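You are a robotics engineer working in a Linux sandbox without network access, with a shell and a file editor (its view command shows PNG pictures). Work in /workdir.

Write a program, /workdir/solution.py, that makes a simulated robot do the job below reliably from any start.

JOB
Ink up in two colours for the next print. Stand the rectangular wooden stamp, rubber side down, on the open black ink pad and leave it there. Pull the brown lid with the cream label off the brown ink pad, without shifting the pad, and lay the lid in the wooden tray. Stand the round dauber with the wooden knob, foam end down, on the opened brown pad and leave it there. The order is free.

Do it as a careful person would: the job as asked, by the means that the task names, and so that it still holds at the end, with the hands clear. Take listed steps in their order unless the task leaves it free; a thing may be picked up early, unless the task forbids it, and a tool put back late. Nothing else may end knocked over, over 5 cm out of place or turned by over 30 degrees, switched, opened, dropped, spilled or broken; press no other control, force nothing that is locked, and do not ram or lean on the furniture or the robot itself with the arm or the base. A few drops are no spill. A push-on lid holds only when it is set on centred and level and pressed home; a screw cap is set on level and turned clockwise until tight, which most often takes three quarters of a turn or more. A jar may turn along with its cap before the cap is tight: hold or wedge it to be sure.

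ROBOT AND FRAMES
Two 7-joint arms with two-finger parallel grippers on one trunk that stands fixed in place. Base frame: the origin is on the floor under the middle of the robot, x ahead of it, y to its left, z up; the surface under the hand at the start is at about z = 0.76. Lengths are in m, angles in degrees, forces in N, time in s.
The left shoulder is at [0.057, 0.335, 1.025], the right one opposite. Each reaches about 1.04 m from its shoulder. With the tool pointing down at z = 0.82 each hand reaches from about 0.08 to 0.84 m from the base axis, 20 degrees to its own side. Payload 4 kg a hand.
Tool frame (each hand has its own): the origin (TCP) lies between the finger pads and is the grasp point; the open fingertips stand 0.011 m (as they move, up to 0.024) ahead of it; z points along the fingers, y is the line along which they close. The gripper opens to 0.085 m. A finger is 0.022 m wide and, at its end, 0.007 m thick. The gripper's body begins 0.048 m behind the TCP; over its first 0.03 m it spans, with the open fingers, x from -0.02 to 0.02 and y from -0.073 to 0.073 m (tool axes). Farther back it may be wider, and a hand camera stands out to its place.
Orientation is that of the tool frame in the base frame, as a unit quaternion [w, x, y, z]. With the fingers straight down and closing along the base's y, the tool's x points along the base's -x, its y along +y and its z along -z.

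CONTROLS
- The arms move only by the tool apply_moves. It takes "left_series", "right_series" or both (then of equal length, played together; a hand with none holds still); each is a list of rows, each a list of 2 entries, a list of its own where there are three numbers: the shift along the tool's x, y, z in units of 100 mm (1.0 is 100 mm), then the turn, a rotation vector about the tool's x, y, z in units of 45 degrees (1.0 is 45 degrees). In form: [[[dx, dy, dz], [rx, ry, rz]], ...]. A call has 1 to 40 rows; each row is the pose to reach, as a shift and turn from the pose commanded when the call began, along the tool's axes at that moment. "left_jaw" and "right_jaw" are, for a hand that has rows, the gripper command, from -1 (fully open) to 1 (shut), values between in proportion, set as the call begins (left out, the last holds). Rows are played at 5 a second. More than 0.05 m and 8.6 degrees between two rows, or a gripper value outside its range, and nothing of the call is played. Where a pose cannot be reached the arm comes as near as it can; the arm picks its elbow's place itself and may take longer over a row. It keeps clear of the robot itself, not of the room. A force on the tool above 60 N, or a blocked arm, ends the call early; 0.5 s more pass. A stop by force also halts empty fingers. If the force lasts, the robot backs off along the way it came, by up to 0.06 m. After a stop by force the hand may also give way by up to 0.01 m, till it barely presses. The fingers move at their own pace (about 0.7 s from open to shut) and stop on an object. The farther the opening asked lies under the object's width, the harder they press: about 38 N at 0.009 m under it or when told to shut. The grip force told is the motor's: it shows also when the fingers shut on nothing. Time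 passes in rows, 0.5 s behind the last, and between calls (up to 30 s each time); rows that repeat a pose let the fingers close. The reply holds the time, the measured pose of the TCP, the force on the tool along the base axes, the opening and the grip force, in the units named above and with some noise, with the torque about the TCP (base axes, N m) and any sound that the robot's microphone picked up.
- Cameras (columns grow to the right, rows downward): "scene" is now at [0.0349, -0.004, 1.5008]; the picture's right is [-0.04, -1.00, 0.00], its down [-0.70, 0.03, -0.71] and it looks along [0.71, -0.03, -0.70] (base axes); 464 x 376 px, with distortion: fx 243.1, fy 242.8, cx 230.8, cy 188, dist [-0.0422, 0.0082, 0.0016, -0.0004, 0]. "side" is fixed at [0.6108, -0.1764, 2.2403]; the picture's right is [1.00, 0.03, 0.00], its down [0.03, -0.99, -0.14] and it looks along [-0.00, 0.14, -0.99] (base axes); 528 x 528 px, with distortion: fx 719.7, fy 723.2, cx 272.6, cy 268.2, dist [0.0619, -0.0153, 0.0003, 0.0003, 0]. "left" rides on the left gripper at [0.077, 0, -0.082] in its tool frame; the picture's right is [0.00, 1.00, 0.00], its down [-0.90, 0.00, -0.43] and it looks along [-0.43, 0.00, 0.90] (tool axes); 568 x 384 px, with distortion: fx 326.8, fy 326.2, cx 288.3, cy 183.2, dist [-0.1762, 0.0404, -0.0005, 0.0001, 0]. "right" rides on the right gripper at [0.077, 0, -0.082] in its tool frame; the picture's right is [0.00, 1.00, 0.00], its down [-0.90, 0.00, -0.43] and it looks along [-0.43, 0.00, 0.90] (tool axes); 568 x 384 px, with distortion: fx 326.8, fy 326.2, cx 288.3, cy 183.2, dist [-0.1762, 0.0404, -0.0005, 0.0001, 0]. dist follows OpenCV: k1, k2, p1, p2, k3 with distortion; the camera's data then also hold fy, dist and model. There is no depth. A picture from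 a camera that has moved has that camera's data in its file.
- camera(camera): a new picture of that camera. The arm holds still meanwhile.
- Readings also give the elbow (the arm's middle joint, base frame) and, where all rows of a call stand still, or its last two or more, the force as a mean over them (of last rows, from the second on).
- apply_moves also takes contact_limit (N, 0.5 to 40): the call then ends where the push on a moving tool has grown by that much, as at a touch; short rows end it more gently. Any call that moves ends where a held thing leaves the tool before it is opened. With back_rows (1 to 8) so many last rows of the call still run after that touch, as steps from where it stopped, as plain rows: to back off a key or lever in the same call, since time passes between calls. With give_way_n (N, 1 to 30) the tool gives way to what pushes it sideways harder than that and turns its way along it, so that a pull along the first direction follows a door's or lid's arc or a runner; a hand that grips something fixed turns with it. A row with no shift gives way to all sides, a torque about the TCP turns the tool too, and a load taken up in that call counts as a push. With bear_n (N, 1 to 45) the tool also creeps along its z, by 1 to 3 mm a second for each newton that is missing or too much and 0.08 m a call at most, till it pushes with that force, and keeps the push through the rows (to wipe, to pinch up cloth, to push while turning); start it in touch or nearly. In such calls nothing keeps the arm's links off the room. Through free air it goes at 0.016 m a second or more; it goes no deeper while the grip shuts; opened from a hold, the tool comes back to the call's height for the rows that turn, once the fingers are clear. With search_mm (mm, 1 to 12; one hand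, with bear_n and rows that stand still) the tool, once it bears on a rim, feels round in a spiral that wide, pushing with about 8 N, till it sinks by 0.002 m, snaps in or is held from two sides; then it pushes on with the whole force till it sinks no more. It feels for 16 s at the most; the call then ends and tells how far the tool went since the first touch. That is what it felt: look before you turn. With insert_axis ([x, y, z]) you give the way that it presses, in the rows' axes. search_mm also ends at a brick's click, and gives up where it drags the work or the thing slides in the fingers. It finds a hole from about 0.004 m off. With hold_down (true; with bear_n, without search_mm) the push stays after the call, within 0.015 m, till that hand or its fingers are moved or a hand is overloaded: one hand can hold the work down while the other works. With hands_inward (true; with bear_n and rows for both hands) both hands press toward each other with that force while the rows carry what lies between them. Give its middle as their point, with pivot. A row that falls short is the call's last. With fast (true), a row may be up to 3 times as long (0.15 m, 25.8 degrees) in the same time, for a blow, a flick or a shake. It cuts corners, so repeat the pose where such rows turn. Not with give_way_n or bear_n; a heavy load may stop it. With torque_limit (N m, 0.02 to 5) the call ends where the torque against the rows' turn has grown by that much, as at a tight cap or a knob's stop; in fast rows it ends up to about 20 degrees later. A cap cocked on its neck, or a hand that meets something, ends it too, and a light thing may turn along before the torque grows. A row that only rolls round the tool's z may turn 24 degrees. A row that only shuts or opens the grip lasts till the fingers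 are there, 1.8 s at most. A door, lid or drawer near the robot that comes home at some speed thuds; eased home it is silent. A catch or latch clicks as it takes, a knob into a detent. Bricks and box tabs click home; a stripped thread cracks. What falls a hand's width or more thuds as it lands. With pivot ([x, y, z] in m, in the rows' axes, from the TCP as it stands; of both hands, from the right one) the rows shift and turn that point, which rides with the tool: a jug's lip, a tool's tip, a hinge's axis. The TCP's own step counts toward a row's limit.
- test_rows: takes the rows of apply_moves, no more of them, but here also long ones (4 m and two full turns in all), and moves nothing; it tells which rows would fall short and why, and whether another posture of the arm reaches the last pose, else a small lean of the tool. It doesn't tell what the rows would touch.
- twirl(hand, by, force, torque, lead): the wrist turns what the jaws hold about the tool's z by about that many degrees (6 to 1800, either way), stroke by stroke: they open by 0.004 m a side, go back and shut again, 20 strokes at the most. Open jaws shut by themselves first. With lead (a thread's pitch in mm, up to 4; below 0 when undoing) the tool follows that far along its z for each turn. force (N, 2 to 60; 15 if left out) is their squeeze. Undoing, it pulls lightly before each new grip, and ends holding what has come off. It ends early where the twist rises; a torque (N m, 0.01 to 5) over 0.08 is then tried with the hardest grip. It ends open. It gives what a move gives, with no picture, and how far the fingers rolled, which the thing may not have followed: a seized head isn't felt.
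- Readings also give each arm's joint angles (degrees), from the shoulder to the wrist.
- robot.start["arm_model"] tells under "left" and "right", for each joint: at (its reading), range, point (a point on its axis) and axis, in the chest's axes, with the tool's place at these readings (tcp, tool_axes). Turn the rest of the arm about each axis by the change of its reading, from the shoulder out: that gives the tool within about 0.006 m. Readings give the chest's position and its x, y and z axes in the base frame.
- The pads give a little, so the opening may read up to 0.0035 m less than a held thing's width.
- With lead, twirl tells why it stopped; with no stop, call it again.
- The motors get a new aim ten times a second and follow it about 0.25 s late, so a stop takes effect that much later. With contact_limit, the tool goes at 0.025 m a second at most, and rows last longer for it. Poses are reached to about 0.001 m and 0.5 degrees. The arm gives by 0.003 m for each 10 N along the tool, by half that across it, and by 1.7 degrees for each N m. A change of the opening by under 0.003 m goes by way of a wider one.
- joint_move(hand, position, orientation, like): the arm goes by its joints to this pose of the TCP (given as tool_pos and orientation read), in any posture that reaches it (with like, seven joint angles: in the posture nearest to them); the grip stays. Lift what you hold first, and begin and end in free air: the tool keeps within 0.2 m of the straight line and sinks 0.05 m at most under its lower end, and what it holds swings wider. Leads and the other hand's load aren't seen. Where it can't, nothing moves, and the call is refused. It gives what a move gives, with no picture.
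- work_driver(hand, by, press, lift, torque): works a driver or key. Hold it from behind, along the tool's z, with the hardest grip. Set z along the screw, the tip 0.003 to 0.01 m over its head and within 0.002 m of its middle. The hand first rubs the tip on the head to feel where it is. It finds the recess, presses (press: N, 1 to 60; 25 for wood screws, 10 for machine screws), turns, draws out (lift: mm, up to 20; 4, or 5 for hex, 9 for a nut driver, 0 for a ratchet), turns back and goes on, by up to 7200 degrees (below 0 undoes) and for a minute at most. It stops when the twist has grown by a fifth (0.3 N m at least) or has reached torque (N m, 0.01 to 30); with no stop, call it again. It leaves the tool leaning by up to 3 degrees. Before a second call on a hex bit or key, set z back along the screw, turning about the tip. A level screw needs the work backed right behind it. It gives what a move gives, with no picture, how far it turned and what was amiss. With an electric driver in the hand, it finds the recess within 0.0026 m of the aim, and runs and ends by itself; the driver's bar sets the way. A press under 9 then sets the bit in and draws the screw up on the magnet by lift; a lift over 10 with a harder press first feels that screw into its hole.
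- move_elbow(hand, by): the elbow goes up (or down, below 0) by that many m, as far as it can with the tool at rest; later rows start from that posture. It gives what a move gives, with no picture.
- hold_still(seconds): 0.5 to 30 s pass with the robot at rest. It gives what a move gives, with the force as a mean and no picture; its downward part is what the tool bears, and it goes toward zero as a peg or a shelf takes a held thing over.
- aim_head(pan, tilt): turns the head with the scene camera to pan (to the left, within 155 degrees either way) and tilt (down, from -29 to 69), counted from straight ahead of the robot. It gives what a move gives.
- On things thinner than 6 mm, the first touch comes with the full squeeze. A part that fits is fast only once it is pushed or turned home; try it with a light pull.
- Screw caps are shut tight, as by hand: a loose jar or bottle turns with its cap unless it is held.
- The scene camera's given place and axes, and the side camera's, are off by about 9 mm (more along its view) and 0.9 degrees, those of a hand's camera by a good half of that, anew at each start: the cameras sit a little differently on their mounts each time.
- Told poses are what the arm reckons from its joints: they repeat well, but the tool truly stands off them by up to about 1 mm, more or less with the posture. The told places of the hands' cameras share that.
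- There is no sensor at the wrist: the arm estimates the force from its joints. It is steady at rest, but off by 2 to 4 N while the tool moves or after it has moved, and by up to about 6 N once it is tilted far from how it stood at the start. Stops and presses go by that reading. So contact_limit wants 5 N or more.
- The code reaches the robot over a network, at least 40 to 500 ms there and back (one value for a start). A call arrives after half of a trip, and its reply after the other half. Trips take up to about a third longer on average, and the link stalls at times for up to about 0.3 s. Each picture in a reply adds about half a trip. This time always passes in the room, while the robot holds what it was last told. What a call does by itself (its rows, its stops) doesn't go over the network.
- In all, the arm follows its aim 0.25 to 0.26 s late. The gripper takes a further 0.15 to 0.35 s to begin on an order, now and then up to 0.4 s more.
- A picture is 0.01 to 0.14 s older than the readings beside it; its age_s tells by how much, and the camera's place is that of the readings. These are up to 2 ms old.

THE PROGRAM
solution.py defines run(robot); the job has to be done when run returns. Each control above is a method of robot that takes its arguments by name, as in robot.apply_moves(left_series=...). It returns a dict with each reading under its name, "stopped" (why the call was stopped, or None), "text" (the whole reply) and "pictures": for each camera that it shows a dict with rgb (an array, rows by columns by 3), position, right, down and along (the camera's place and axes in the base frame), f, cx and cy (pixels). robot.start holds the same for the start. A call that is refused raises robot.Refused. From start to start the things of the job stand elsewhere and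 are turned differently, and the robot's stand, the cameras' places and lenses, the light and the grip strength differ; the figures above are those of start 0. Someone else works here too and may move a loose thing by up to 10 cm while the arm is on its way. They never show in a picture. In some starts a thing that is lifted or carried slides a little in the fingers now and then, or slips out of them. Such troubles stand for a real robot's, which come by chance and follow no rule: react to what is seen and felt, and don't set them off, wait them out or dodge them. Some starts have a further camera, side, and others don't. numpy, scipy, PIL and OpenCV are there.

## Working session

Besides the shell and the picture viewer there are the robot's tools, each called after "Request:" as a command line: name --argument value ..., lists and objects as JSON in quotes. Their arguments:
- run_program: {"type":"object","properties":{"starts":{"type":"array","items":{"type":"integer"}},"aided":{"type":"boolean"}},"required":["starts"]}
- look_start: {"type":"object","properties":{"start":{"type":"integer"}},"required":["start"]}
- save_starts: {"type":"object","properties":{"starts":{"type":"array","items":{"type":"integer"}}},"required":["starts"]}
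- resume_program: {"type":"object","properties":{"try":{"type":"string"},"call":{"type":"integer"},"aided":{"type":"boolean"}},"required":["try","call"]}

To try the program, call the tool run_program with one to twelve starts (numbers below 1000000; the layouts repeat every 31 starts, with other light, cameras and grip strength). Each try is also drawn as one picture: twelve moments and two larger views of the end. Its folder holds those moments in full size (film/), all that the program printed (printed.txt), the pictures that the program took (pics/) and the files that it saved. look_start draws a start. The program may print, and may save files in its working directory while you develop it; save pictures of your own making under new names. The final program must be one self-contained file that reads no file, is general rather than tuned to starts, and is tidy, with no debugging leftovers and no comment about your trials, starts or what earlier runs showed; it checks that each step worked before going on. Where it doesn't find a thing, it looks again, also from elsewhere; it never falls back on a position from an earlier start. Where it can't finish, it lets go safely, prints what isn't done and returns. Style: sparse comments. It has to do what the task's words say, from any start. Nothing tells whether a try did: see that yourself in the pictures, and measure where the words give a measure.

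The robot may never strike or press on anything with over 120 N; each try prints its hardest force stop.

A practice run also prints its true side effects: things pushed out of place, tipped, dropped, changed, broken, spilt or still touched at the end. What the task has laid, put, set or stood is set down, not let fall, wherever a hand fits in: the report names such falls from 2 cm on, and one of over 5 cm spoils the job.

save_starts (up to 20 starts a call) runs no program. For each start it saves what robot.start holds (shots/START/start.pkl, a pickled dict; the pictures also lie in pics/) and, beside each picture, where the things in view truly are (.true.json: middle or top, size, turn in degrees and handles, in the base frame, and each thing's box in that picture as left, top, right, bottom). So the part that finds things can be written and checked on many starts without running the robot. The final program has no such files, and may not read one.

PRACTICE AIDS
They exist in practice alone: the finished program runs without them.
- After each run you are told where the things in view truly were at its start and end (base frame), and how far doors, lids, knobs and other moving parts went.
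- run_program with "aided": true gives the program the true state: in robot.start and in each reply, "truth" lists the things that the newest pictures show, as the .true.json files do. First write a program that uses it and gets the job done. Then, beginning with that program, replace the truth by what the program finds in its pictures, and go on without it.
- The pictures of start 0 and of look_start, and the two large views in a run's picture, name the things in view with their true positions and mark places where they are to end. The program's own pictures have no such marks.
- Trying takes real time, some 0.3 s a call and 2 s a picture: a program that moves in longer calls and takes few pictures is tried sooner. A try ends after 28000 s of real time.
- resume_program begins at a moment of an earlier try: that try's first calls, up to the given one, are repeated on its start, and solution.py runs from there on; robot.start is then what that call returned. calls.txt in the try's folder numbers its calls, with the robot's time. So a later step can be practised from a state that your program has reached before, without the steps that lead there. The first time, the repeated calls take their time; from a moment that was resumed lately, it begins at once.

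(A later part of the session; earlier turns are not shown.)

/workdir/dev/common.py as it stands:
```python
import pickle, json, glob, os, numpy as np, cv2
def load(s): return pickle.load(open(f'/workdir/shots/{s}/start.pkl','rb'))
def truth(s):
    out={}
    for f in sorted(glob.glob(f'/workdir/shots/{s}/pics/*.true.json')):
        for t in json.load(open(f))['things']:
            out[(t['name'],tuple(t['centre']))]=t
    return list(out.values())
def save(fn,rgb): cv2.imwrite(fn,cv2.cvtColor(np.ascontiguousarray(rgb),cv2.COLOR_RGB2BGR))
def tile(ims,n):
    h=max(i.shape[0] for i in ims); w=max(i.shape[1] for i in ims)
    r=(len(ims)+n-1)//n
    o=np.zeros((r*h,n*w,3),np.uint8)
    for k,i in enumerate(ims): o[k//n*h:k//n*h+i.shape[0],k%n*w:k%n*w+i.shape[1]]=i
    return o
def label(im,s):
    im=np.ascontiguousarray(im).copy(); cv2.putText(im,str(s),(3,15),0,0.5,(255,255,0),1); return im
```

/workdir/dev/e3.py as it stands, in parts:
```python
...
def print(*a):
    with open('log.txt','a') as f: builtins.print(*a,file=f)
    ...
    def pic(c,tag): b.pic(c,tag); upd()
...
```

View /workdir/dev/sheet.png

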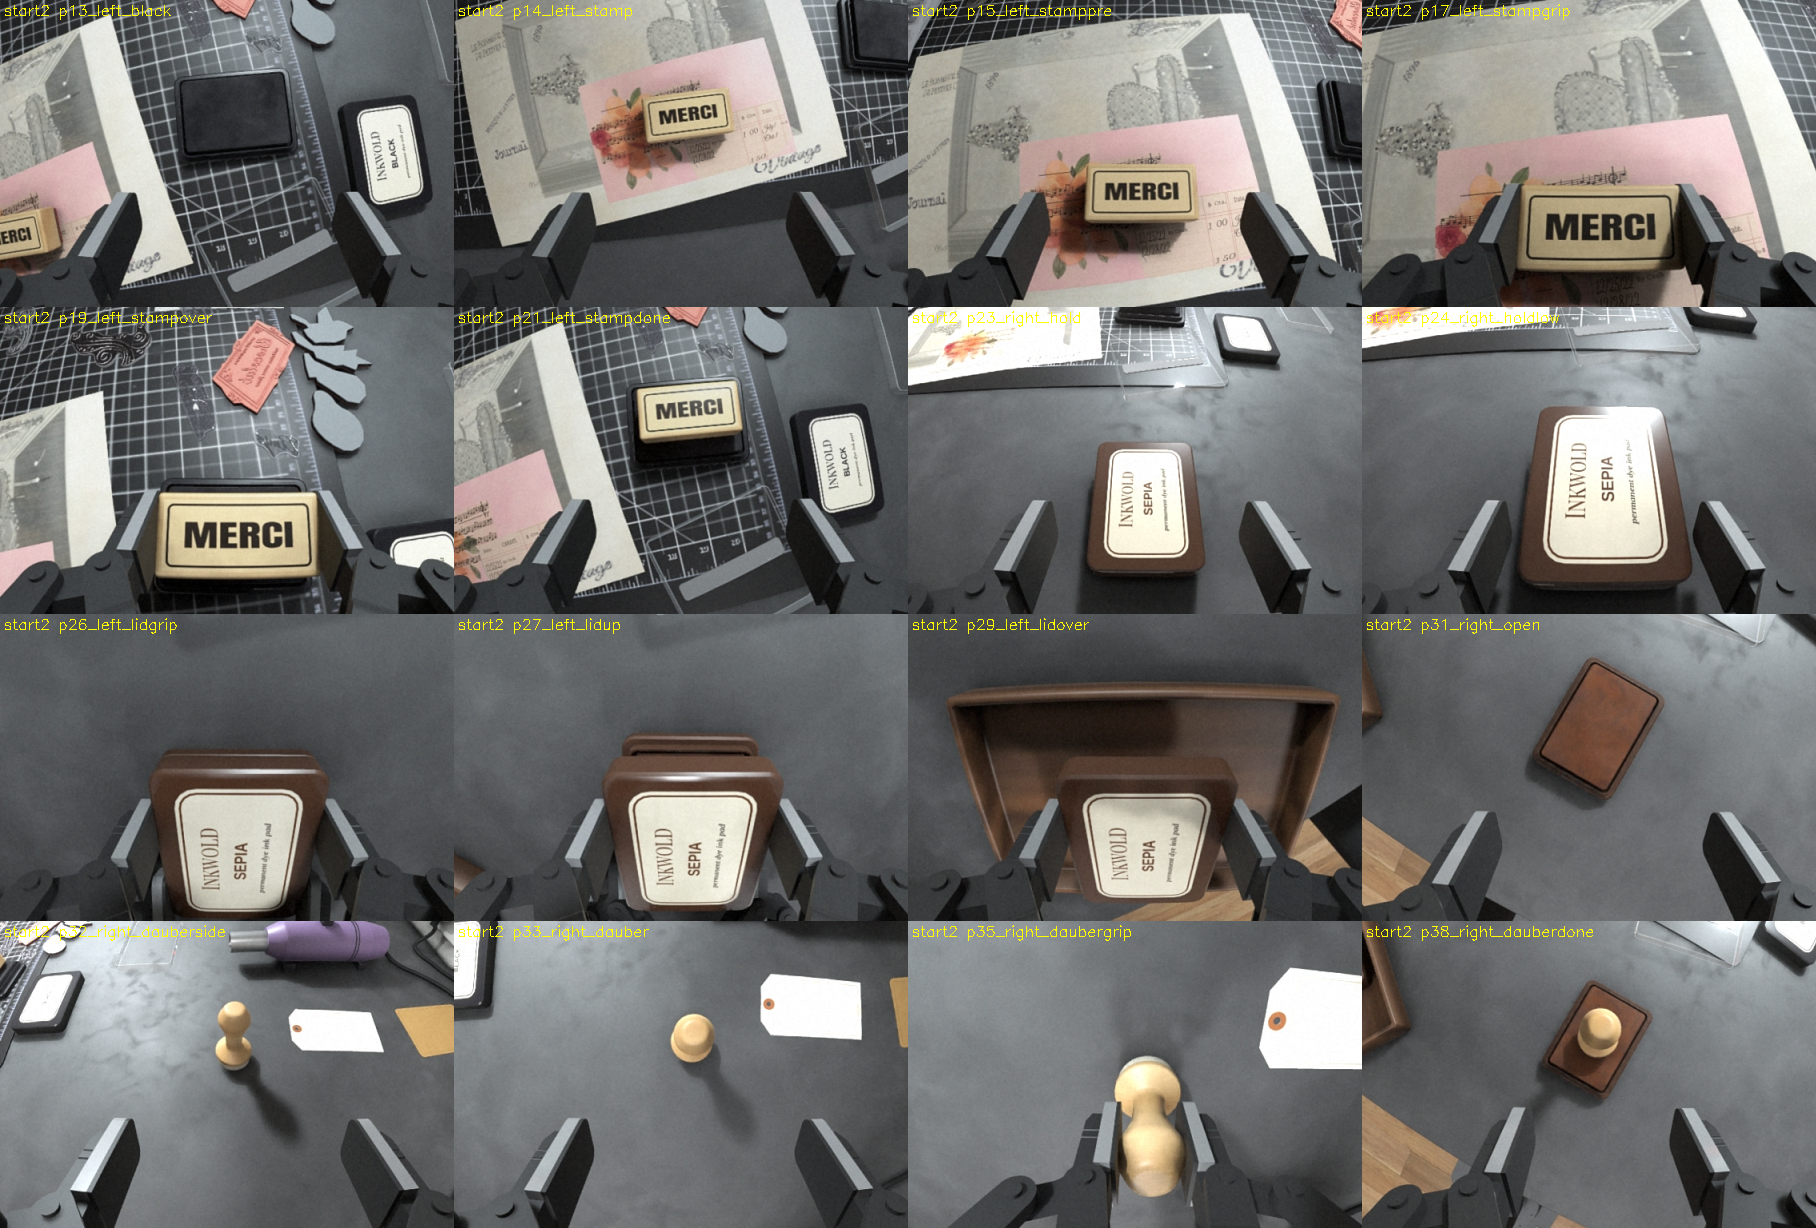

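Request:
run_program --starts '[4,5,6,8,10,11,12,24]' --aided true

```text
start 4: the program crashed; ended at 109 s after 71 calls; force stops 0; side effects: sepia pad/cap is still touched; picture: runs/008_start4/film.png
truly, at the start (base frame, m): wooden stamp middle [0.765, 0.183, 0.776], turned -90.0 degrees; black ink pad middle [0.809, -0.009, 0.771], turned -74.0 degrees; sepia ink pad middle [0.54, 0.0, 0.768], turned 0.0 degrees; tray for finished cards middle [0.495, 0.215, 0.772], turned -25.0 degrees; ink dauber middle [0.473, -0.197, 0.795], turned 10.0 degrees; ink pad lid middle [0.54, 0.0, 0.775], turned 0.0 degrees; pink ledger card middle [0.766, 0.183, 0.763], turned -82.0 degrees; square acrylic block middle [0.702, -0.022, 0.77], turned -77.0 degrees; long lettering stamp middle [0.702, -0.022, 0.764], turned 103.0 degrees; scrap paper sheet middle [0.806, 0.222, 0.763], its own corners [[0.672, 0.369, 0.763], [0.715, 0.046, 0.763], [0.939, 0.076, 0.763], [0.896, 0.399, 0.763]], 100% lying open; ink pad lid middle [0.764, -0.128, 0.766], turned -4.0 degrees; white tag middle [0.69, -0.46, 0.76], turned -96.0 degrees
truly, at the end (base frame, m): wooden stamp middle [0.81, -0.009, 0.792], turned -74.0 degrees; black ink pad middle [0.81, -0.009, 0.771], turned -74.0 degrees; sepia ink pad middle [0.541, 0.0, 0.768], turned 0.0 degrees; tray for finished cards middle [0.495, 0.215, 0.772], turned -25.0 degrees; ink dauber middle [0.473, -0.197, 0.795], turned 10.0 degrees; ink pad lid middle [0.54, -0.001, 0.803], turned 0.0 degrees; square acrylic block middle [0.702, -0.022, 0.77], turned -77.0 degrees; long lettering stamp middle [0.702, -0.022, 0.764], turned 103.0 degrees; ink pad lid middle [0.764, -0.128, 0.766], turned -4.0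 degrees; pink ledger card middle [0.765, 0.182, 0.763], turned -82.0 degrees; small monogram stamp middle [0.878, -0.049, 0.764], turned -106.0 degrees; scrap paper sheet middle [0.806, 0.222, 0.763], its own corners [[0.672, 0.369, 0.763], [0.715, 0.046, 0.763], [0.939, 0.076, 0.763], [0.896, 0.399, 0.763]], 100% lying open; grey pear stamp middle [0.89, -0.095, 0.765], turned -90.0 degrees; postcard lettering stamp middle [0.921, 0.003, 0.764], turned -165.0 degrees; grey key stamp middle [0.926, -0.106, 0.764], turned -90.0 degrees; pink label stamp middle [0.947, -0.046, 0.765], turned 147.0 degrees
truly, parts that move: heat tool switch slides from 0 (shut) to 12 (open) mm: 0 at the start, 0 to 0 on the way, 0 at the end
Traceback (most recent call last):
  File "solution.py", line 139, in run
    b.go('right',[(pad+[-0.075,0,0.045],H),(pad+[-0.075,0,0.17],H)],step=0.03); b.jm('right',*park('right'),like=NEU)
                                                                                ~~~~^^^^^^^^^^^^^^^^^^^^^^^^^^^^^^^^^
  File "solution.py", line 40, in jm
    s.last = s.r.joint_move(hand=h, position=[float(x) for x in p], orientation=mquat(R), **kw); s.show(h)
             ~~~~~~~~~~~~~~^^^^^^^^^^^^^^^^^^^^^^^^^^^^^^^^^^^^^^^^^^^^^^^^^^^^^^^^^^^^^^^^^^^^
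Refused: it found no way there; nothing moved

start 5: the program ran to its end; ended at 172 s after 100 calls; force stops 0; side effects: none; picture: runs/008_start5/film.png
truly, at the start (base frame, m): wooden stamp middle [0.815, 0.183, 0.776], turned -90.0 degrees; black ink pad middle [0.859, -0.009, 0.771], turned -74.0 degrees; sepia ink pad middle [0.59, 0.0, 0.768], turned 0.0 degrees; tray for finished cards middle [0.614, 0.326, 0.772], turned 76.0 degrees; ink dauber middle [0.733, -0.311, 0.795], turned -8.0 degrees; ink pad lid middle [0.59, 0.0, 0.775], turned 0.0 degrees; white tag middle [0.74, -0.46, 0.76], turned -96.0 degrees
truly, at the end (base frame, m): wooden stamp middle [0.859, -0.011, 0.792], turned -74.0 degrees; black ink pad middle [0.86, -0.01, 0.771], turned -73.0 degrees; sepia ink pad middle [0.591, 0.001, 0.768], turned 0.0 degrees; tray for finished cards middle [0.614, 0.326, 0.772], turned 76.0 degrees; ink dauber middle [0.591, 0.001, 0.812], turned 22.0 degrees; ink pad lid middle [0.614, 0.326, 0.771], turned -15.0 degrees; white tag middle [0.74, -0.46, 0.76], turned -96.0 degrees; heat tool cord middle [0.662, -0.646, 0.765]; kraft backing card middle [0.735, -0.6, 0.76], turned -86.0 degrees; heat tool switch middle [0.86, -0.471, 0.82], slid to 0.0 (shut 0.0, open 0.012); heat tool middle [0.86, -0.458, 0.788], turned -90.0 degrees; pink ledger card middle [0.815, 0.183, 0.763], turned -82.0 degrees
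truly, parts that move: heat tool switch slides from 0 (shut) to 12 (open) mm: 0 at the start, 0 to 0 on the way, 0 at the end

start 6: the program ran to its end; ended at 181 s after 100 calls; force stops 0; side effects: none; picture: runs/008_start6/film.png
truly, at the start (base frame, m): wooden stamp middle [0.815, 0.133, 0.776], turned -90.0 degrees; black ink pad middle [0.859, -0.059, 0.771], turned -74.0 degrees; sepia ink pad middle [0.59, -0.05, 0.768], turned 0.0 degrees; tray for finished cards middle [0.523, 0.176, 0.772], turned -109.0 degrees; ink dauber middle [0.608, -0.426, 0.795], turned -85.0 degrees; white tag middle [0.74, -0.51, 0.76], turned -96.0 degrees; heat tool switch middle [0.86, -0.521, 0.82], slid to 0.0 (shut 0.0, open 0.012); heat tool middle [0.86, -0.508, 0.788], turned -90.0 degrees; kraft backing card middle [0.735, -0.65, 0.76], turned -86.0 degrees; ink pad lid middle [0.59, -0.05, 0.775], turned 0.0 degrees; heat tool cord middle [0.662, -0.696, 0.765]; ink pad lid middle [0.814, -0.178, 0.766], turned -4.0 degrees; pink ledger card middle [0.815, 0.133, 0.763], turned -82.0 degrees; long acrylic block middle [0.92, -0.3, 0.765], turned -6.0 degrees; square acrylic block middle [0.752, -0.072, 0.77], turned -77.0 degrees; long lettering stamp middle [0.752, -0.072, 0.764], turned 103.0 degrees
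truly, at the end (base frame, m): wooden stamp middle [0.86, -0.059, 0.792], turned -74.0 degrees; black ink pad middle [0.86, -0.059, 0.771], turned -73.0 degrees; sepia ink pad middle [0.593, -0.05, 0.768], turned -1.0 degrees; tray for finished cards middle [0.523, 0.176, 0.772], turned -109.0 degrees; ink dauber middle [0.593, -0.05, 0.812], turned -47.0 degrees; ink pad lid middle [0.523, 0.177, 0.771], turned -19.0 degrees; white tag middle [0.74, -0.51, 0.76], turned -96.0 degrees; heat tool cord middle [0.662, -0.696, 0.765]; kraft backing card middle [0.735, -0.65, 0.76], turned -86.0 degrees; heat tool middle [0.86, -0.508, 0.788], turned -90.0 degrees; ink pad lid middle [0.814, -0.178, 0.766], turned -4.0 degrees
truly, parts that move: heat tool switch slides from 0 (shut) to 12 (open) mm: 0 at the start, 0 to 0 on the way, 0 at the end

start 8: the program ran to its end; ended at 169 s after 100 calls; force stops 0; side effects: none; picture: runs/008_start8/film.png
truly, at the start (base frame, m): wooden stamp middle [0.815, 0.183, 0.776], turned -90.0 degrees; black ink pad middle [0.859, -0.009, 0.771], turned -74.0 degrees; sepia ink pad middle [0.59, 0.0, 0.768], turned 0.0 degrees; tray for finished cards middle [0.543, 0.181, 0.772], turned 106.0 degrees; ink dauber middle [0.455, -0.221, 0.795], turned 105.0 degrees; ink pad lid middle [0.59, 0.0, 0.775], turned 0.0 degrees; pink ledger card middle [0.816, 0.183, 0.763], turned -82.0 degrees; white tag middle [0.74, -0.46, 0.76], turned -96.0 degrees; square acrylic block middle [0.752, -0.022, 0.77], turned -77.0 degrees; long lettering stamp middle [0.752, -0.022, 0.764], turned 103.0 degrees; scrap paper sheet middle [0.856, 0.222, 0.763], its own corners [[0.722, 0.369, 0.763], [0.765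, 0.046, 0.763], [0.989, 0.076, 0.763], [0.946, 0.399, 0.763]], 100% lying open
truly, at the end (base frame, m): wooden stamp middle [0.859, -0.009, 0.792], turned -74.0 degrees; black ink pad middle [0.859, -0.01, 0.771], turned -74.0 degrees; sepia ink pad middle [0.592, 0.001, 0.768], turned 0.0 degrees; tray for finished cards middle [0.543, 0.181, 0.772], turned 107.0 degrees; ink dauber middle [0.592, 0.002, 0.812], turned 116.0 degrees; ink pad lid middle [0.543, 0.185, 0.771], turned 18.0 degrees; white tag middle [0.74, -0.46, 0.76], turned -96.0 degrees; heat tool cord middle [0.662, -0.646, 0.765]; kraft backing card middle [0.735, -0.6, 0.76], turned -86.0 degrees; heat tool switch middle [0.86, -0.471, 0.82], slid to 0.0 (shut 0.0, open 0.012); heat tool middle [0.86, -0.458, 0.788], turned -90.0 degrees; pink ledger card middle [0.815, 0.184, 0.763], turned -82.0 degrees
truly, parts that move: heat tool switch slides from 0 (shut) to 12 (open) mm: 0 at the start, 0 to 0 on the way, 0 at the end

start 10: the program ran to its end; ended at 161 s after 100 calls; force stops 0; side effects: none; picture: runs/008_start10/film.png
truly, at the start (base frame, m): wooden stamp middle [0.815, 0.183, 0.776], turned -90.0 degrees; black ink pad middle [0.859, -0.009, 0.771], turned -74.0 degrees; sepia ink pad middle [0.59, 0.0, 0.768], turned 0.0 degrees; tray for finished cards middle [0.628, 0.262, 0.772], turned -96.0 degrees; ink dauber middle [0.559, -0.247, 0.795], turned 135.0 degrees; ink pad lid middle [0.59, 0.0, 0.775], turned 0.0 degrees; white tag middle [0.74, -0.46, 0.76], turned -96.0 degrees; ink pad lid middle [0.814, -0.128, 0.766], turned -4.0 degrees; square acrylic block middle [0.752, -0.021, 0.77], turned -77.0 degrees; long lettering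 stamp middle [0.752, -0.021, 0.764], turned 103.0 degrees
truly, at the end (base frame, m): wooden stamp middle [0.859, -0.01, 0.792], turned -74.0 degrees; black ink pad middle [0.86, -0.009, 0.771], turned -74.0 degrees; sepia ink pad middle [0.591, 0.0, 0.768], turned 0.0 degrees; tray for finished cards middle [0.628, 0.262, 0.772], turned -97.0 degrees; ink dauber middle [0.591, -0.001, 0.812], turned 157.0 degrees; ink pad lid middle [0.628, 0.262, 0.771], turned -6.0 degrees; white tag middle [0.74, -0.46, 0.76], turned -96.0 degrees; heat tool cord middle [0.662, -0.646, 0.765]; kraft backing card middle [0.735, -0.6, 0.76], turned -86.0 degrees; heat tool switch middle [0.86, -0.471, 0.82], slid to 0.0 (shut 0.0, open 0.012); heat tool middle [0.86, -0.458, 0.788], turned -90.0 degrees; pink ledger card middle [0.815, 0.184, 0.763], turned -82.0 degrees
truly, parts that move: heat tool switch slides from 0 (shut) to 12 (open) mm: 0 at the start, 0 to 0 on the way, 0 at the end

start 11: the program ran to its end; ended at 171 s after 100 calls; force stops 0; side effects: none; picture: runs/008_start11/film.png
truly, at the start (base frame, m): wooden stamp middle [0.765, 0.183, 0.776], turned -90.0 degrees; black ink pad middle [0.809, -0.009, 0.771], turned -74.0 degrees; sepia ink pad middle [0.54, 0.0, 0.768], turned 0.0 degrees; tray for finished cards middle [0.515, 0.177, 0.772], turned 48.0 degrees; ink dauber middle [0.535, -0.362, 0.795], turned 47.0 degrees; white tag middle [0.69, -0.46, 0.76], turned -96.0 degrees; ink pad lid middle [0.54, 0.0, 0.775], turned 0.0 degrees; ink pad lid middle [0.764, -0.128, 0.766], turned -4.0 degrees; pink ledger card middle [0.765, 0.183, 0.763], turned -82.0 degrees; scrap paper sheet middle [0.805, 0.223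, 0.763], its own corners [[0.672, 0.369, 0.763], [0.715, 0.046, 0.763], [0.939, 0.076, 0.763], [0.896, 0.399, 0.763]], 100% lying open; square acrylic block middle [0.702, -0.021, 0.77], turned -77.0 degrees; heat tool middle [0.81, -0.458, 0.788], turned -90.0 degrees; long lettering stamp middle [0.702, -0.021, 0.764], turned 103.0 degrees; long acrylic block middle [0.87, -0.25, 0.765], turned -6.0 degrees; kraft backing card middle [0.685, -0.6, 0.76], turned -86.0 degrees; heat tool cord middle [0.612, -0.646, 0.765]
truly, at the end (base frame, m): wooden stamp middle [0.809, -0.009, 0.792], turned -74.0 degrees; black ink pad middle [0.809, -0.009, 0.771], turned -73.0 degrees; sepia ink pad middle [0.542, 0.001, 0.768], turned -1.0 degrees; tray for finished cards middle [0.515, 0.177, 0.772], turned 48.0 degrees; ink dauber middle [0.54, -0.166, 0.795], turned 62.0 degrees; white tag middle [0.69, -0.46, 0.76], turned -96.0 degrees; ink pad lid middle [0.516, 0.176, 0.771], turned -42.0 degrees; heat tool cord middle [0.612, -0.646, 0.765]; kraft backing card middle [0.685, -0.6, 0.76], turned -86.0 degrees; heat tool middle [0.81, -0.458, 0.788], turned -90.0 degrees; pink ledger card middle [0.765, 0.183, 0.763], turned -82.0 degrees; scrap paper sheet middle [0.805, 0.223, 0.763], its own corners [[0.672, 0.369, 0.763], [0.715, 0.046, 0.763], [0.939, 0.076, 0.763], [0.896, 0.399, 0.763]], 100% lying open; ink pad lid middle [0.764, -0.128, 0.766], turned -4.0 degrees
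truly, parts that move: heat tool switch slides from 0 (shut) to 12 (open) mm: 0 at the start, 0 to 0 on the way, 0 at the end

start 12: the program ran to its end; ended at 166 s after 100 calls; force stops 0; side effects: none; picture: runs/008_start12/film.png
truly, at the start (base frame, m): wooden stamp middle [0.765, 0.183, 0.776], turned -90.0 degrees; black ink pad middle [0.809, -0.009, 0.771], turned -74.0 degrees; sepia ink pad middle [0.54, 0.0, 0.768], turned 0.0 degrees; tray for finished cards middle [0.474, 0.148, 0.772], turned -18.0 degrees; ink dauber middle [0.465, -0.326, 0.795], turned -43.0 degrees; ink pad lid middle [0.54, 0.0, 0.775], turned 0.0 degrees; white tag middle [0.69, -0.46, 0.76], turned -96.0 degrees; ink pad lid middle [0.764, -0.128, 0.766], turned -4.0 degrees; square acrylic block middle [0.702, -0.021, 0.77], turned -77.0 degrees; long lettering stamp middle [0.702, -0.021, 0.764], turned 103.0 degrees; heat tool switch middle [0.81, -0.471, 0.82], slid to 0.0 (shut 0.0, open 0.012); heat tool middle [0.81, -0.458, 0.788], turned -90.0 degrees
truly, at the end (base frame, m): wooden stamp middle [0.811, -0.009, 0.792], turned -74.0 degrees; black ink pad middle [0.809, -0.009, 0.771], turned -74.0 degrees; sepia ink pad middle [0.54, 0.0, 0.768], turned 0.0 degrees; tray for finished cards middle [0.467, 0.146, 0.772], turned -18.0 degrees; ink dauber middle [0.533, 0.015, 0.821], turned -9.0 degrees; white tag middle [0.69, -0.46, 0.76], turned -96.0 degrees; heat tool cord middle [0.612, -0.646, 0.765]; kraft backing card middle [0.685, -0.6, 0.76], turned -86.0 degrees; heat tool switch middle [0.81, -0.471, 0.82], slid to 0.0 (shut 0.0, open 0.012); heat tool middle [0.81, -0.458, 0.788], turned -90.0 degrees; pink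 ledger card middle [0.765, 0.183, 0.763], turned -82.0 degrees; scrap paper sheet middle [0.806, 0.223, 0.763], its own corners [[0.672, 0.369, 0.763], [0.715, 0.046, 0.763], [0.939, 0.076, 0.763], [0.896, 0.399, 0.763]], 100% lying open; ink pad lid middle [0.764, -0.128, 0.766], turned -4.0 degrees; ink pad lid middle [0.535, 0.011, 0.779], turned 3.0 degrees
truly, parts that move: heat tool switch slides from 0 (shut) to 12 (open) mm: 0 at the start, 0 to 0 on the way, 0 at the end

start 24: the program ran to its end; ended at 210 s after 100 calls; force stops 0; side effects: none; picture: runs/008_start24/film.png
truly, at the start (base frame, m): wooden stamp middle [0.765, 0.183, 0.776], turned -90.0 degrees; black ink pad middle [0.809, -0.009, 0.771], turned -74.0 degrees; sepia ink pad middle [0.54, 0.0, 0.768], turned 0.0 degrees; tray for finished cards middle [0.567, 0.137, 0.772], turned -178.0 degrees; ink dauber middle [0.458, -0.094, 0.795], turned 21.0 degrees; pink ledger card middle [0.766, 0.183, 0.763], turned -82.0 degrees; ink pad lid middle [0.54, 0.0, 0.775], turned 0.0 degrees; scrap paper sheet middle [0.806, 0.222, 0.763], its own corners [[0.672, 0.369, 0.763], [0.715, 0.046, 0.763], [0.939, 0.076, 0.763], [0.896, 0.399, 0.763]], 100% lying open; square acrylic block middle [0.702, -0.022, 0.77], turned -77.0 degrees; ink pad lid middle [0.764, -0.128, 0.766], turned -4.0 degrees; long lettering stamp middle [0.702, -0.022, 0.764], turned 103.0 degrees; craft mat middle [0.899, 0.216, 0.761], turned -90.0 degrees; white tag middle [0.69, -0.46, 0.76], turned -96.0 degrees; 11 Janvier 1896 date stamp middle [0.894, 0.434, 0.769], turned -80.0 degrees; No 7 number stamp middle [0.891, 0.478, 0.769], turned -80.0 degrees; Fevrier month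 stamp middle [0.917, 0.428, 0.769], turned -80.0 degrees
truly, at the end (base frame, m): wooden stamp middle [0.81, -0.009, 0.792], turned -74.0 degrees; black ink pad middle [0.809, -0.009, 0.771], turned -73.0 degrees; sepia ink pad middle [0.541, 0.0, 0.768], turned 0.0 degrees; tray for finished cards middle [0.567, 0.137, 0.772], turned -178.0 degrees; ink dauber middle [0.537, 0.005, 0.812], turned 25.0 degrees; white tag middle [0.69, -0.46, 0.76], turned -96.0 degrees; ink pad lid middle [0.567, 0.137, 0.771], turned -88.0 degrees; heat tool cord middle [0.612, -0.646, 0.765]; kraft backing card middle [0.685, -0.6, 0.76], turned -86.0 degrees; heat tool middle [0.81, -0.458, 0.788], turned -90.0 degrees; pink ledger card middle [0.766, 0.183, 0.763], turned -84.0 degrees; scrap paper sheet middle [0.806, 0.222, 0.763], its own corners [[0.672, 0.369, 0.763], [0.715, 0.046, 0.763], [0.939, 0.076, 0.763], [0.896, 0.399, 0.763]], 100% lying open; ink pad lid middle [0.764, -0.128, 0.766], turned -4.0 degrees
truly, parts that move: heat tool switch slides from 0 (shut) to 12 (open) mm: 0 at the start, 0 to 0 on the way, 0 at the end
```

```bash
cd /workdir; for s in 11 12 24; do echo == $s; grep -n -E 'MOVED|short|left the|slip|heard|no longer' runs/008_start$s/log.txt | cut -c1-330; done; echo; grep -A14 'pic 25' runs/008_start12/log.txt | cut -c1-260;  grep -A8 'pic 35' runs/008_start11/log.txt | cut -c1-300; tail -5 runs/008_start4/log.txt
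```

```text
== 11
45:MOVED wooden stamp [0.765, 0.183, 0.811] -90.0 1
48:MOVED wooden stamp [0.809, -0.009, 0.812] -74.0 0
53:MOVED wooden stamp [0.809, -0.009, 0.792] -74.0 0
74:l 113.6 [0.545, 0.0002, 0.8035] F [-0.3, 0.5, -0.9] w 0.0691 29.0 q [23, 54, -24, 73, 23, 58, -50] stopped in row 8 (right hand): the held thing left the tool; the commanded pose is now the measured one ['heard: pop']
77:MOVED lid [0.541, 0.0, 0.791] -1.0 1
84:MOVED lid [0.515, 0.176, 0.813] -42.0 0
91:MOVED lid [0.516, 0.176, 0.771] -42.0 0
106:MOVED ink dauber [0.535, -0.362, 0.834] 47.0 0
107:r 155.8 [0.5419, -0.0672, 0.8575] F [-0.1, 1.1, -1.4] w 0.0 23.2 q [23, 43, -10, 80, 8, 58, -7] stopped in row 14 (right hand): the held thing left the tool; the commanded pose is now the measured one 
109:MOVED ink dauber [0.54, -0.166, 0.795] 62.0 0
== 12
45:MOVED wooden stamp [0.766, 0.184, 0.81] -90.0 1
48:MOVED wooden stamp [0.81, -0.009, 0.81] -74.0 1
53:MOVED wooden stamp [0.811, -0.009, 0.792] -74.0 0
74:MOVED tray for finished cards [0.475, 0.143, 0.772] -18.0 0
75:l 113.4 [0.5433, 0.0002, 0.8113] F [-0.4, -0.3, -4.2] w 0.0688 20.3 q [23, 52, -22, 73, 20, 58, -47]  ['heard: pop']
78:MOVED lid [0.538, 0.0, 0.789] 0.0 11
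83:l 126.5 [0.5217, 0.0461, 0.8258] F [1.0, -0.1, 0.6] w 0.0 16.7 q [15, 48, -30, 83, 26, 56, -16] stopped in row 7 (left hand): the held thing left the tool; the commanded pose is now the measured one 
85:MOVED lid [0.537, 0.01, 0.78] 3.0 13
92:MOVED tray for finished cards [0.467, 0.146, 0.772] -18.0 0
107:MOVED ink dauber [0.465, -0.326, 0.836] -43.0 1
110:MOVED ink dauber [0.54, 0.002, 0.833] -10.0 7
116:MOVED ink dauber [0.533, 0.015, 0.821] -9.0 13
== 24
45:MOVED wooden stamp [0.765, 0.183, 0.812] -90.0 1
48:MOVED wooden stamp [0.811, -0.01, 0.813] -75.0 1
53:MOVED wooden stamp [0.81, -0.009, 0.792] -74.0 0
74:l 143.7 [0.5457, -0.0, 0.8167] F [-1.9, 3.2, -6.3] w 0.0688 23.6 q [21, 53, -26, 72, 24, 60, -50]  ['heard: pop']
77:MOVED lid [0.541, 0.0, 0.802] 0.0 3
84:MOVED lid [0.568, 0.137, 0.812] -88.0 3
91:MOVED lid [0.567, 0.137, 0.771] -88.0 0
106:MOVED ink dauber [0.457, -0.094, 0.835] 20.0 1
109:MOVED ink dauber [0.539, 0.001, 0.832] 24.0 5
115:MOVED ink dauber [0.537, 0.005, 0.812] 25.0 0

   pic 25 lid
l 108.3 [0.5454, -0.0004, 0.791] F [-1.6, -1.1, 5.0] w 0.0788 2.1 q [24, 54, -21, 73, 21, 57, -48]  
l 110.1 [0.5468, 0.0, 0.7942] F [-1.4, 1.0, 9.6] w 0.0688 21.2 q [24, 54, -21, 72, 21, 57, -48]  
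   pic 26 lidgrip
MOVED tray for finished cards [0.475, 0.143, 0.772] -18.0 0
l 113.4 [0.5433, 0.0002, 0.8113] F [-0.4, -0.3, -4.2] w 0.0688 20.3 q [23, 52, -22, 73, 20, 58, -47]  ['heard: pop']
True
   pic 27 lidup
MOVED lid [0.538, 0.0, 0.789] 0.0 11
   pic 28 lidup
r 115.7 [0.5039, 0.0006, 0.7817] F [-2.5, 0.0, 0.8] w 0.0788 0.0 q [60, 58, -3, 119, -64, -61, 5]  
r 117.7 [0.4656, -0.0011, 0.9276] F [-3.4, 0.8, 2.6] w 0.0788 0.1 q [63, 34, -5, 123, -81, -56, 27]  
r 124.5 [0.5006, -0.4001, 1.0001] F [-0.8, 1.2, 1.7] w 0.0788 0.1 q [-15, 9, -3, 110, -6, 42, 15]  
l 126.5 [0.5217, 0.0461, 0.8258] F [1.0, -0.1, 0.6] w 0.0 16.7 q [15, 48, -30, 83, 26, 56, -16] stopped in row 7 (left hand): the held thing left the tool; the commanded pose is now the measured one 
   pic 29 lidover
   pic 35 daubergrip
r 152.2 [0.5348, -0.3625, 0.8572] F [-1.0, -0.8, -0.1] w 0.0251 28.4 q [-6, 34, -3, 96, 2, 49, -1]  
   pic 36 dauberlift
MOVED ink dauber [0.535, -0.362, 0.834] 47.0 0
r 155.8 [0.5419, -0.0672, 0.8575] F [-0.1, 1.1, -1.4] w 0.0 23.2 q [23, 43, -10, 80, 8, 58, -7] stopped in row 14 (right hand): the held thing left the tool; the commanded pose is now the measured one 
   pic 37 dauberover
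MOVED ink dauber [0.54, -0.166, 0.795] 62.0 0
r 164.0 [0.5429, -0.0021, 0.8282] F [-0.5, -0.8, 0.0] w 0.0 23.3 q [28, 50, -11, 72, 10, 59, -6]  
want [0.542 0.001 0.835]
   pic 27 lidup
MOVED lid [0.541, -0.001, 0.805] 0.0 1
   pic 28 lidup
r 107.2 [0.5041, -0.0007, 0.7843] F [1.3, -1.2, -0.6] w 0.0784 0.0 q [59, 58, -4, 119, -64, -62, 5]  
r 109.1 [0.4664, 0.0002, 0.9254] F [3.2, 1.4, -0.8] w 0.0784 0.1 q [63, 34, -6, 123, -81, -56, 27]  
```

```bash
cd /workdir/dev; cat > data.py <<'E'
from common import *
def frames(run):
    out=[]
    for f in sorted(glob.glob(run+'/p[0-9]*_*.pkl')):
        r=pickle.load(open(f,'rb')); b=os.path.basename(f)[:-4].split('_')
        out.append(dict(i=int(b[0][1:]),cam=b[1],tag=b[2],pic=r['pictures'][b[1]],truth=r.get('truth',[]),r=r))
    return out
RUNS=sorted(glob.glob('/workdir/runs/007_*')+glob.glob('/workdir/runs/008_*'))
NAMES={'stamp':'wooden stamp','black':'black ink pad','brown':'sepia ink pad','tray':'tray for finished cards','dauber':'ink dauber','lid':'ink pad lid'}
def tr(fr,kind):
    for t in fr['truth']:
        if t['name']==NAMES[kind]:
            if kind=='lid' and t['centre'][2]<0.7675 and t['centre'][0]>0.68 and t['centre'][1]<-0.03: continue
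            return t
E
cat > m1.py <<'E'
from data import *
from scipy.spatial.transform import Rotation as Rot
from scipy.optimize import least_squares
def proj(pic,P,c=np.zeros(6)):
    R=np.array([pic['right'],pic['down'],pic['along']]).T
    o=pic['position']+R@c[:3]; R=R@Rot.from_rotvec(c[3:]).as_matrix()
    q=(P-o)@R; x=q[...,0]/q[...,2]; y=q[...,1]/q[...,2]; r=x*x+y*y; k=pic['dist']
    s=1+k[0]*r+k[1]*r*r
    return np.stack([pic['f']*(x*s+2*k[2]*x*y+k[3]*(r+2*x*x))+pic['cx'],pic['fy']*(y*s+k[2]*(r+2*y*y)+2*k[3]*x*y)+pic['cy']],-1)
def label_pts(pic,c0):
    g=pic['rgb'].astype(np.float32).mean(2); g=cv2.morphologyEx(g,cv2.MORPH_CLOSE,np.ones((5,5)))
    hi=np.median(g[int(c0[1])-25:int(c0[1])+25,int(c0[0])-25:int(c0[0])+25]); G=cv2.resize(g,None,fx=4,fy=4,interpolation=cv2.INTER_LINEAR)
    m=(G>hi*0.68).astype(np.uint8); cs,_=cv2.findContours(m,cv2.RETR_EXTERNAL,cv2.CHAIN_APPROX_NONE)
    c=max(cs,key=lambda c:cv2.pointPolygonTest(c,(float(c0[0]*4),float(c0[1]*4)),True))
    return (c[::12,0]+0.5)/4-0.5
def back(pic,px,z,c):
    K=np.array([[pic['f'],0,pic['cx']],[0,pic['fy'],pic['cy']],[0,0,1]])
    n=cv2.undistortPoints(px[:,None].astype(np.float64),K,pic['dist'])[:,0]
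    R=np.array([pic['right'],pic['down'],pic['along']]).T
    o=pic['position']+R@c[:3]; R=R@Rot.from_rotvec(c[3:]).as_matrix()
    d=np.c_[n,np.ones(len(n))]@R.T
    return o+d*((z-o[2])/d[:,2:3])
def calib(F,h):
    V=[f for f in F if f['cam']==h and f['tag']=='cal']; t=tr(V[0],'lid'); p=np.array(t['centre'][:2]+[0.781])
    pts=[label_pts(f['pic'],proj(f['pic'],p)) for f in V]
    def res(x):
        out=[]
        for f,q in zip(V,pts):
            P=back(f['pic'],q,x[8],x[:6])[:,:2]-x[6:8]; a=x[9]; P=P@np.array([[np.cos(a),-np.sin(a)],[np.sin(a),np.cos(a)]])
            d=np.abs(P)-(x[10:12]-x[12]); out.append((np.linalg.norm(np.maximum(d,0),axis=1)+np.minimum(d.max(1),0)-x[12])*1000)
        return np.concatenate(out+[x[:3]/0.02,x[3:6]/0.02])
    s=least_squares(res,np.r_[np.zeros(6),p,0,0.035,0.024,0.007],loss='soft_l1',f_scale=0.3,x_scale=0.01)
    return s,p
if __name__=='__main__':
  C={}
  for run in RUNS:
    F=frames(run)
    for h in ('left','right'):
        s,p=calib(F,h); x=s.x; C[run,h]=x[:6]
        print(run[-8:],h[0],np.round(x[:3]*1000,1),np.round(np.degrees(x[3:6]),2),'err',np.round((x[6:9]-p)*1000,1),round(np.degrees(x[9]),2),np.round(x[10:]*1000,2),round(np.median(abs(s.fun)),2))
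  pickle.dump(C,open('cal0.pkl','wb'))
E
python3 m1.py
```

```text
7_start2 l [-3.5  5.7  2.3] [0.88 0.14 0.39] err [0.1 0.7 5.3] -0.37 [37.88 24.92  9.34] 0.1
7_start2 r [-5.6  2.4 10.5] [0.15 0.45 0.06] err [-0.6 -0.9  3.3] -0.4 [38.29 25.23  9.55] 0.05
7_start3 l [ 0.3  0.2 -7.7] [ 0.07 -0.27  0.54] err [ 0.2 -0.1  5.4] -0.8 [37.85 24.9   9.36] 0.11
7_start3 r [-4.6 -1.  -4.1] [-0.38  0.43  0.05] err [0.7 0.4 1.6] 0.08 [37.96 24.97  9.41] 0.04
7_start7 l [ 0.5  1.  -0.3] [ 0.   -0.2  -0.01] err [-0.3 -0.4 -0.4] -0.25 [37.88 24.94  9.38] 0.05
7_start7 r [ 2.5  0.  -4.1] [ 0.33 -0.2  -0.05] err [0.1 0.1 4.7] -0.15 [37.77 24.88  9.48] 0.05
7_start9 l [ -2.7   2.  -10.5] [ 0.49  0.58 -0.04] err [-0.1  0.4  5.9] 0.54 [38.12 25.07  9.43] 0.07
7_start9 r [-1.1 -2.5  3.4] [-1.03 -0.6  -0.01] err [ 1.8 -0.5 -3.4] -0.22 [38.1  25.1   9.57] 0.04
_start10 l [ 2.3 -3.3 -5.5] [-0.11  0.35  0.51] err [ 0.8 -0.2  1.4] -0.46 [38.02 25.03  9.39] 0.06
_start10 r [-0.  -2.3  3.1] [ 0.23 -0.15  0.  ] err [-0.5  0.1  0.5] 0.12 [38.02 25.02  9.41] 0.04
_start11 l [3.7 2.7 1.7] [-0.16  0.84  0.05] err [0.4 0.2 1.6] 0.35 [38.26 25.18  9.5 ] 0.05
_start11 r [ -0.7   1.8 -10.2] [0.29 0.31 0.03] err [ 0.2 -0.1  7.5] 0.15 [38.06 25.05  9.46] 0.09
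_start12 l [ 0.1 -1.7 -3.2] [ 0.11  0.19 -0.04] err [-0.8 -0.4  3.4] 0.42 [38.2  25.13  9.45] 0.06
_start12 r [-1.4  1.1  6.8] [-0.49  0.35 -0.01] err [-0.6  1.2 -1.4] 0.08 [38.01 25.03  9.53] 0.04
_start24 l [-0.8 -4.2 -0.2] [-0.11 -0.13  0.04] err [ 0.   0.5 -0.2] 0.3 [37.9  24.94  9.4 ] 0.04
_start24 r [-5.   4.1  8.5] [-0.1  -0.13  0.03] err [ 0.9 -0.1  0.2] -0.33 [37.96 24.98  9.39] 0.04
8_start4 l [0.3 3.9 7.8] [-0.44  0.43  0.01] err [ 0.4  0.1 -1.5] -0.26 [37.89 24.93  9.43] 0.04
8_start4 r [-0.4  6.7 -8.1] [ 0.55  0.21 -0.35] err [-0.2 -0.5  8.1] 0.61 [38.43 25.29  9.53] 0.09
8_start5 l [-5.2  1.  -1.3] [ 0.6   0.3  -0.05] err [-0.1  0.5  3.2] 0.18 [37.8  24.86  9.31] 0.09
8_start5 r [2.7 1.4 3.9] [-0.46 -0.01 -0.04] err [ 0.6 -1.5 -2. ] -0.36 [37.93 25.    9.52] 0.06
8_start6 l [ 5.6  1.1 -2. ] [-0.36 -0.03  0.01] err [ 0.3 -0.   1.9] 0.08 [37.96 24.98  9.41] 0.04
8_start6 r [-1.5 -1.4 -7.7] [-0.04 -0.19 -0.04] err [ 0.6 -0.7  4.2] 0.49 [38.38 25.3   9.61] 0.05
8_start8 l [-0.9  4.2 10.9] [0.56 0.18 0.25] err [-0.8 -0.8  5.1] -0.29 [37.92 24.94  9.35] 0.07
8_start8 r [ 3.4 -6.9  7.2] [-0.97 -0.22  0.8 ] err [ 1.4 -1.3 -6.8] -0.99 [37.74 24.84  9.34] 0.1
```

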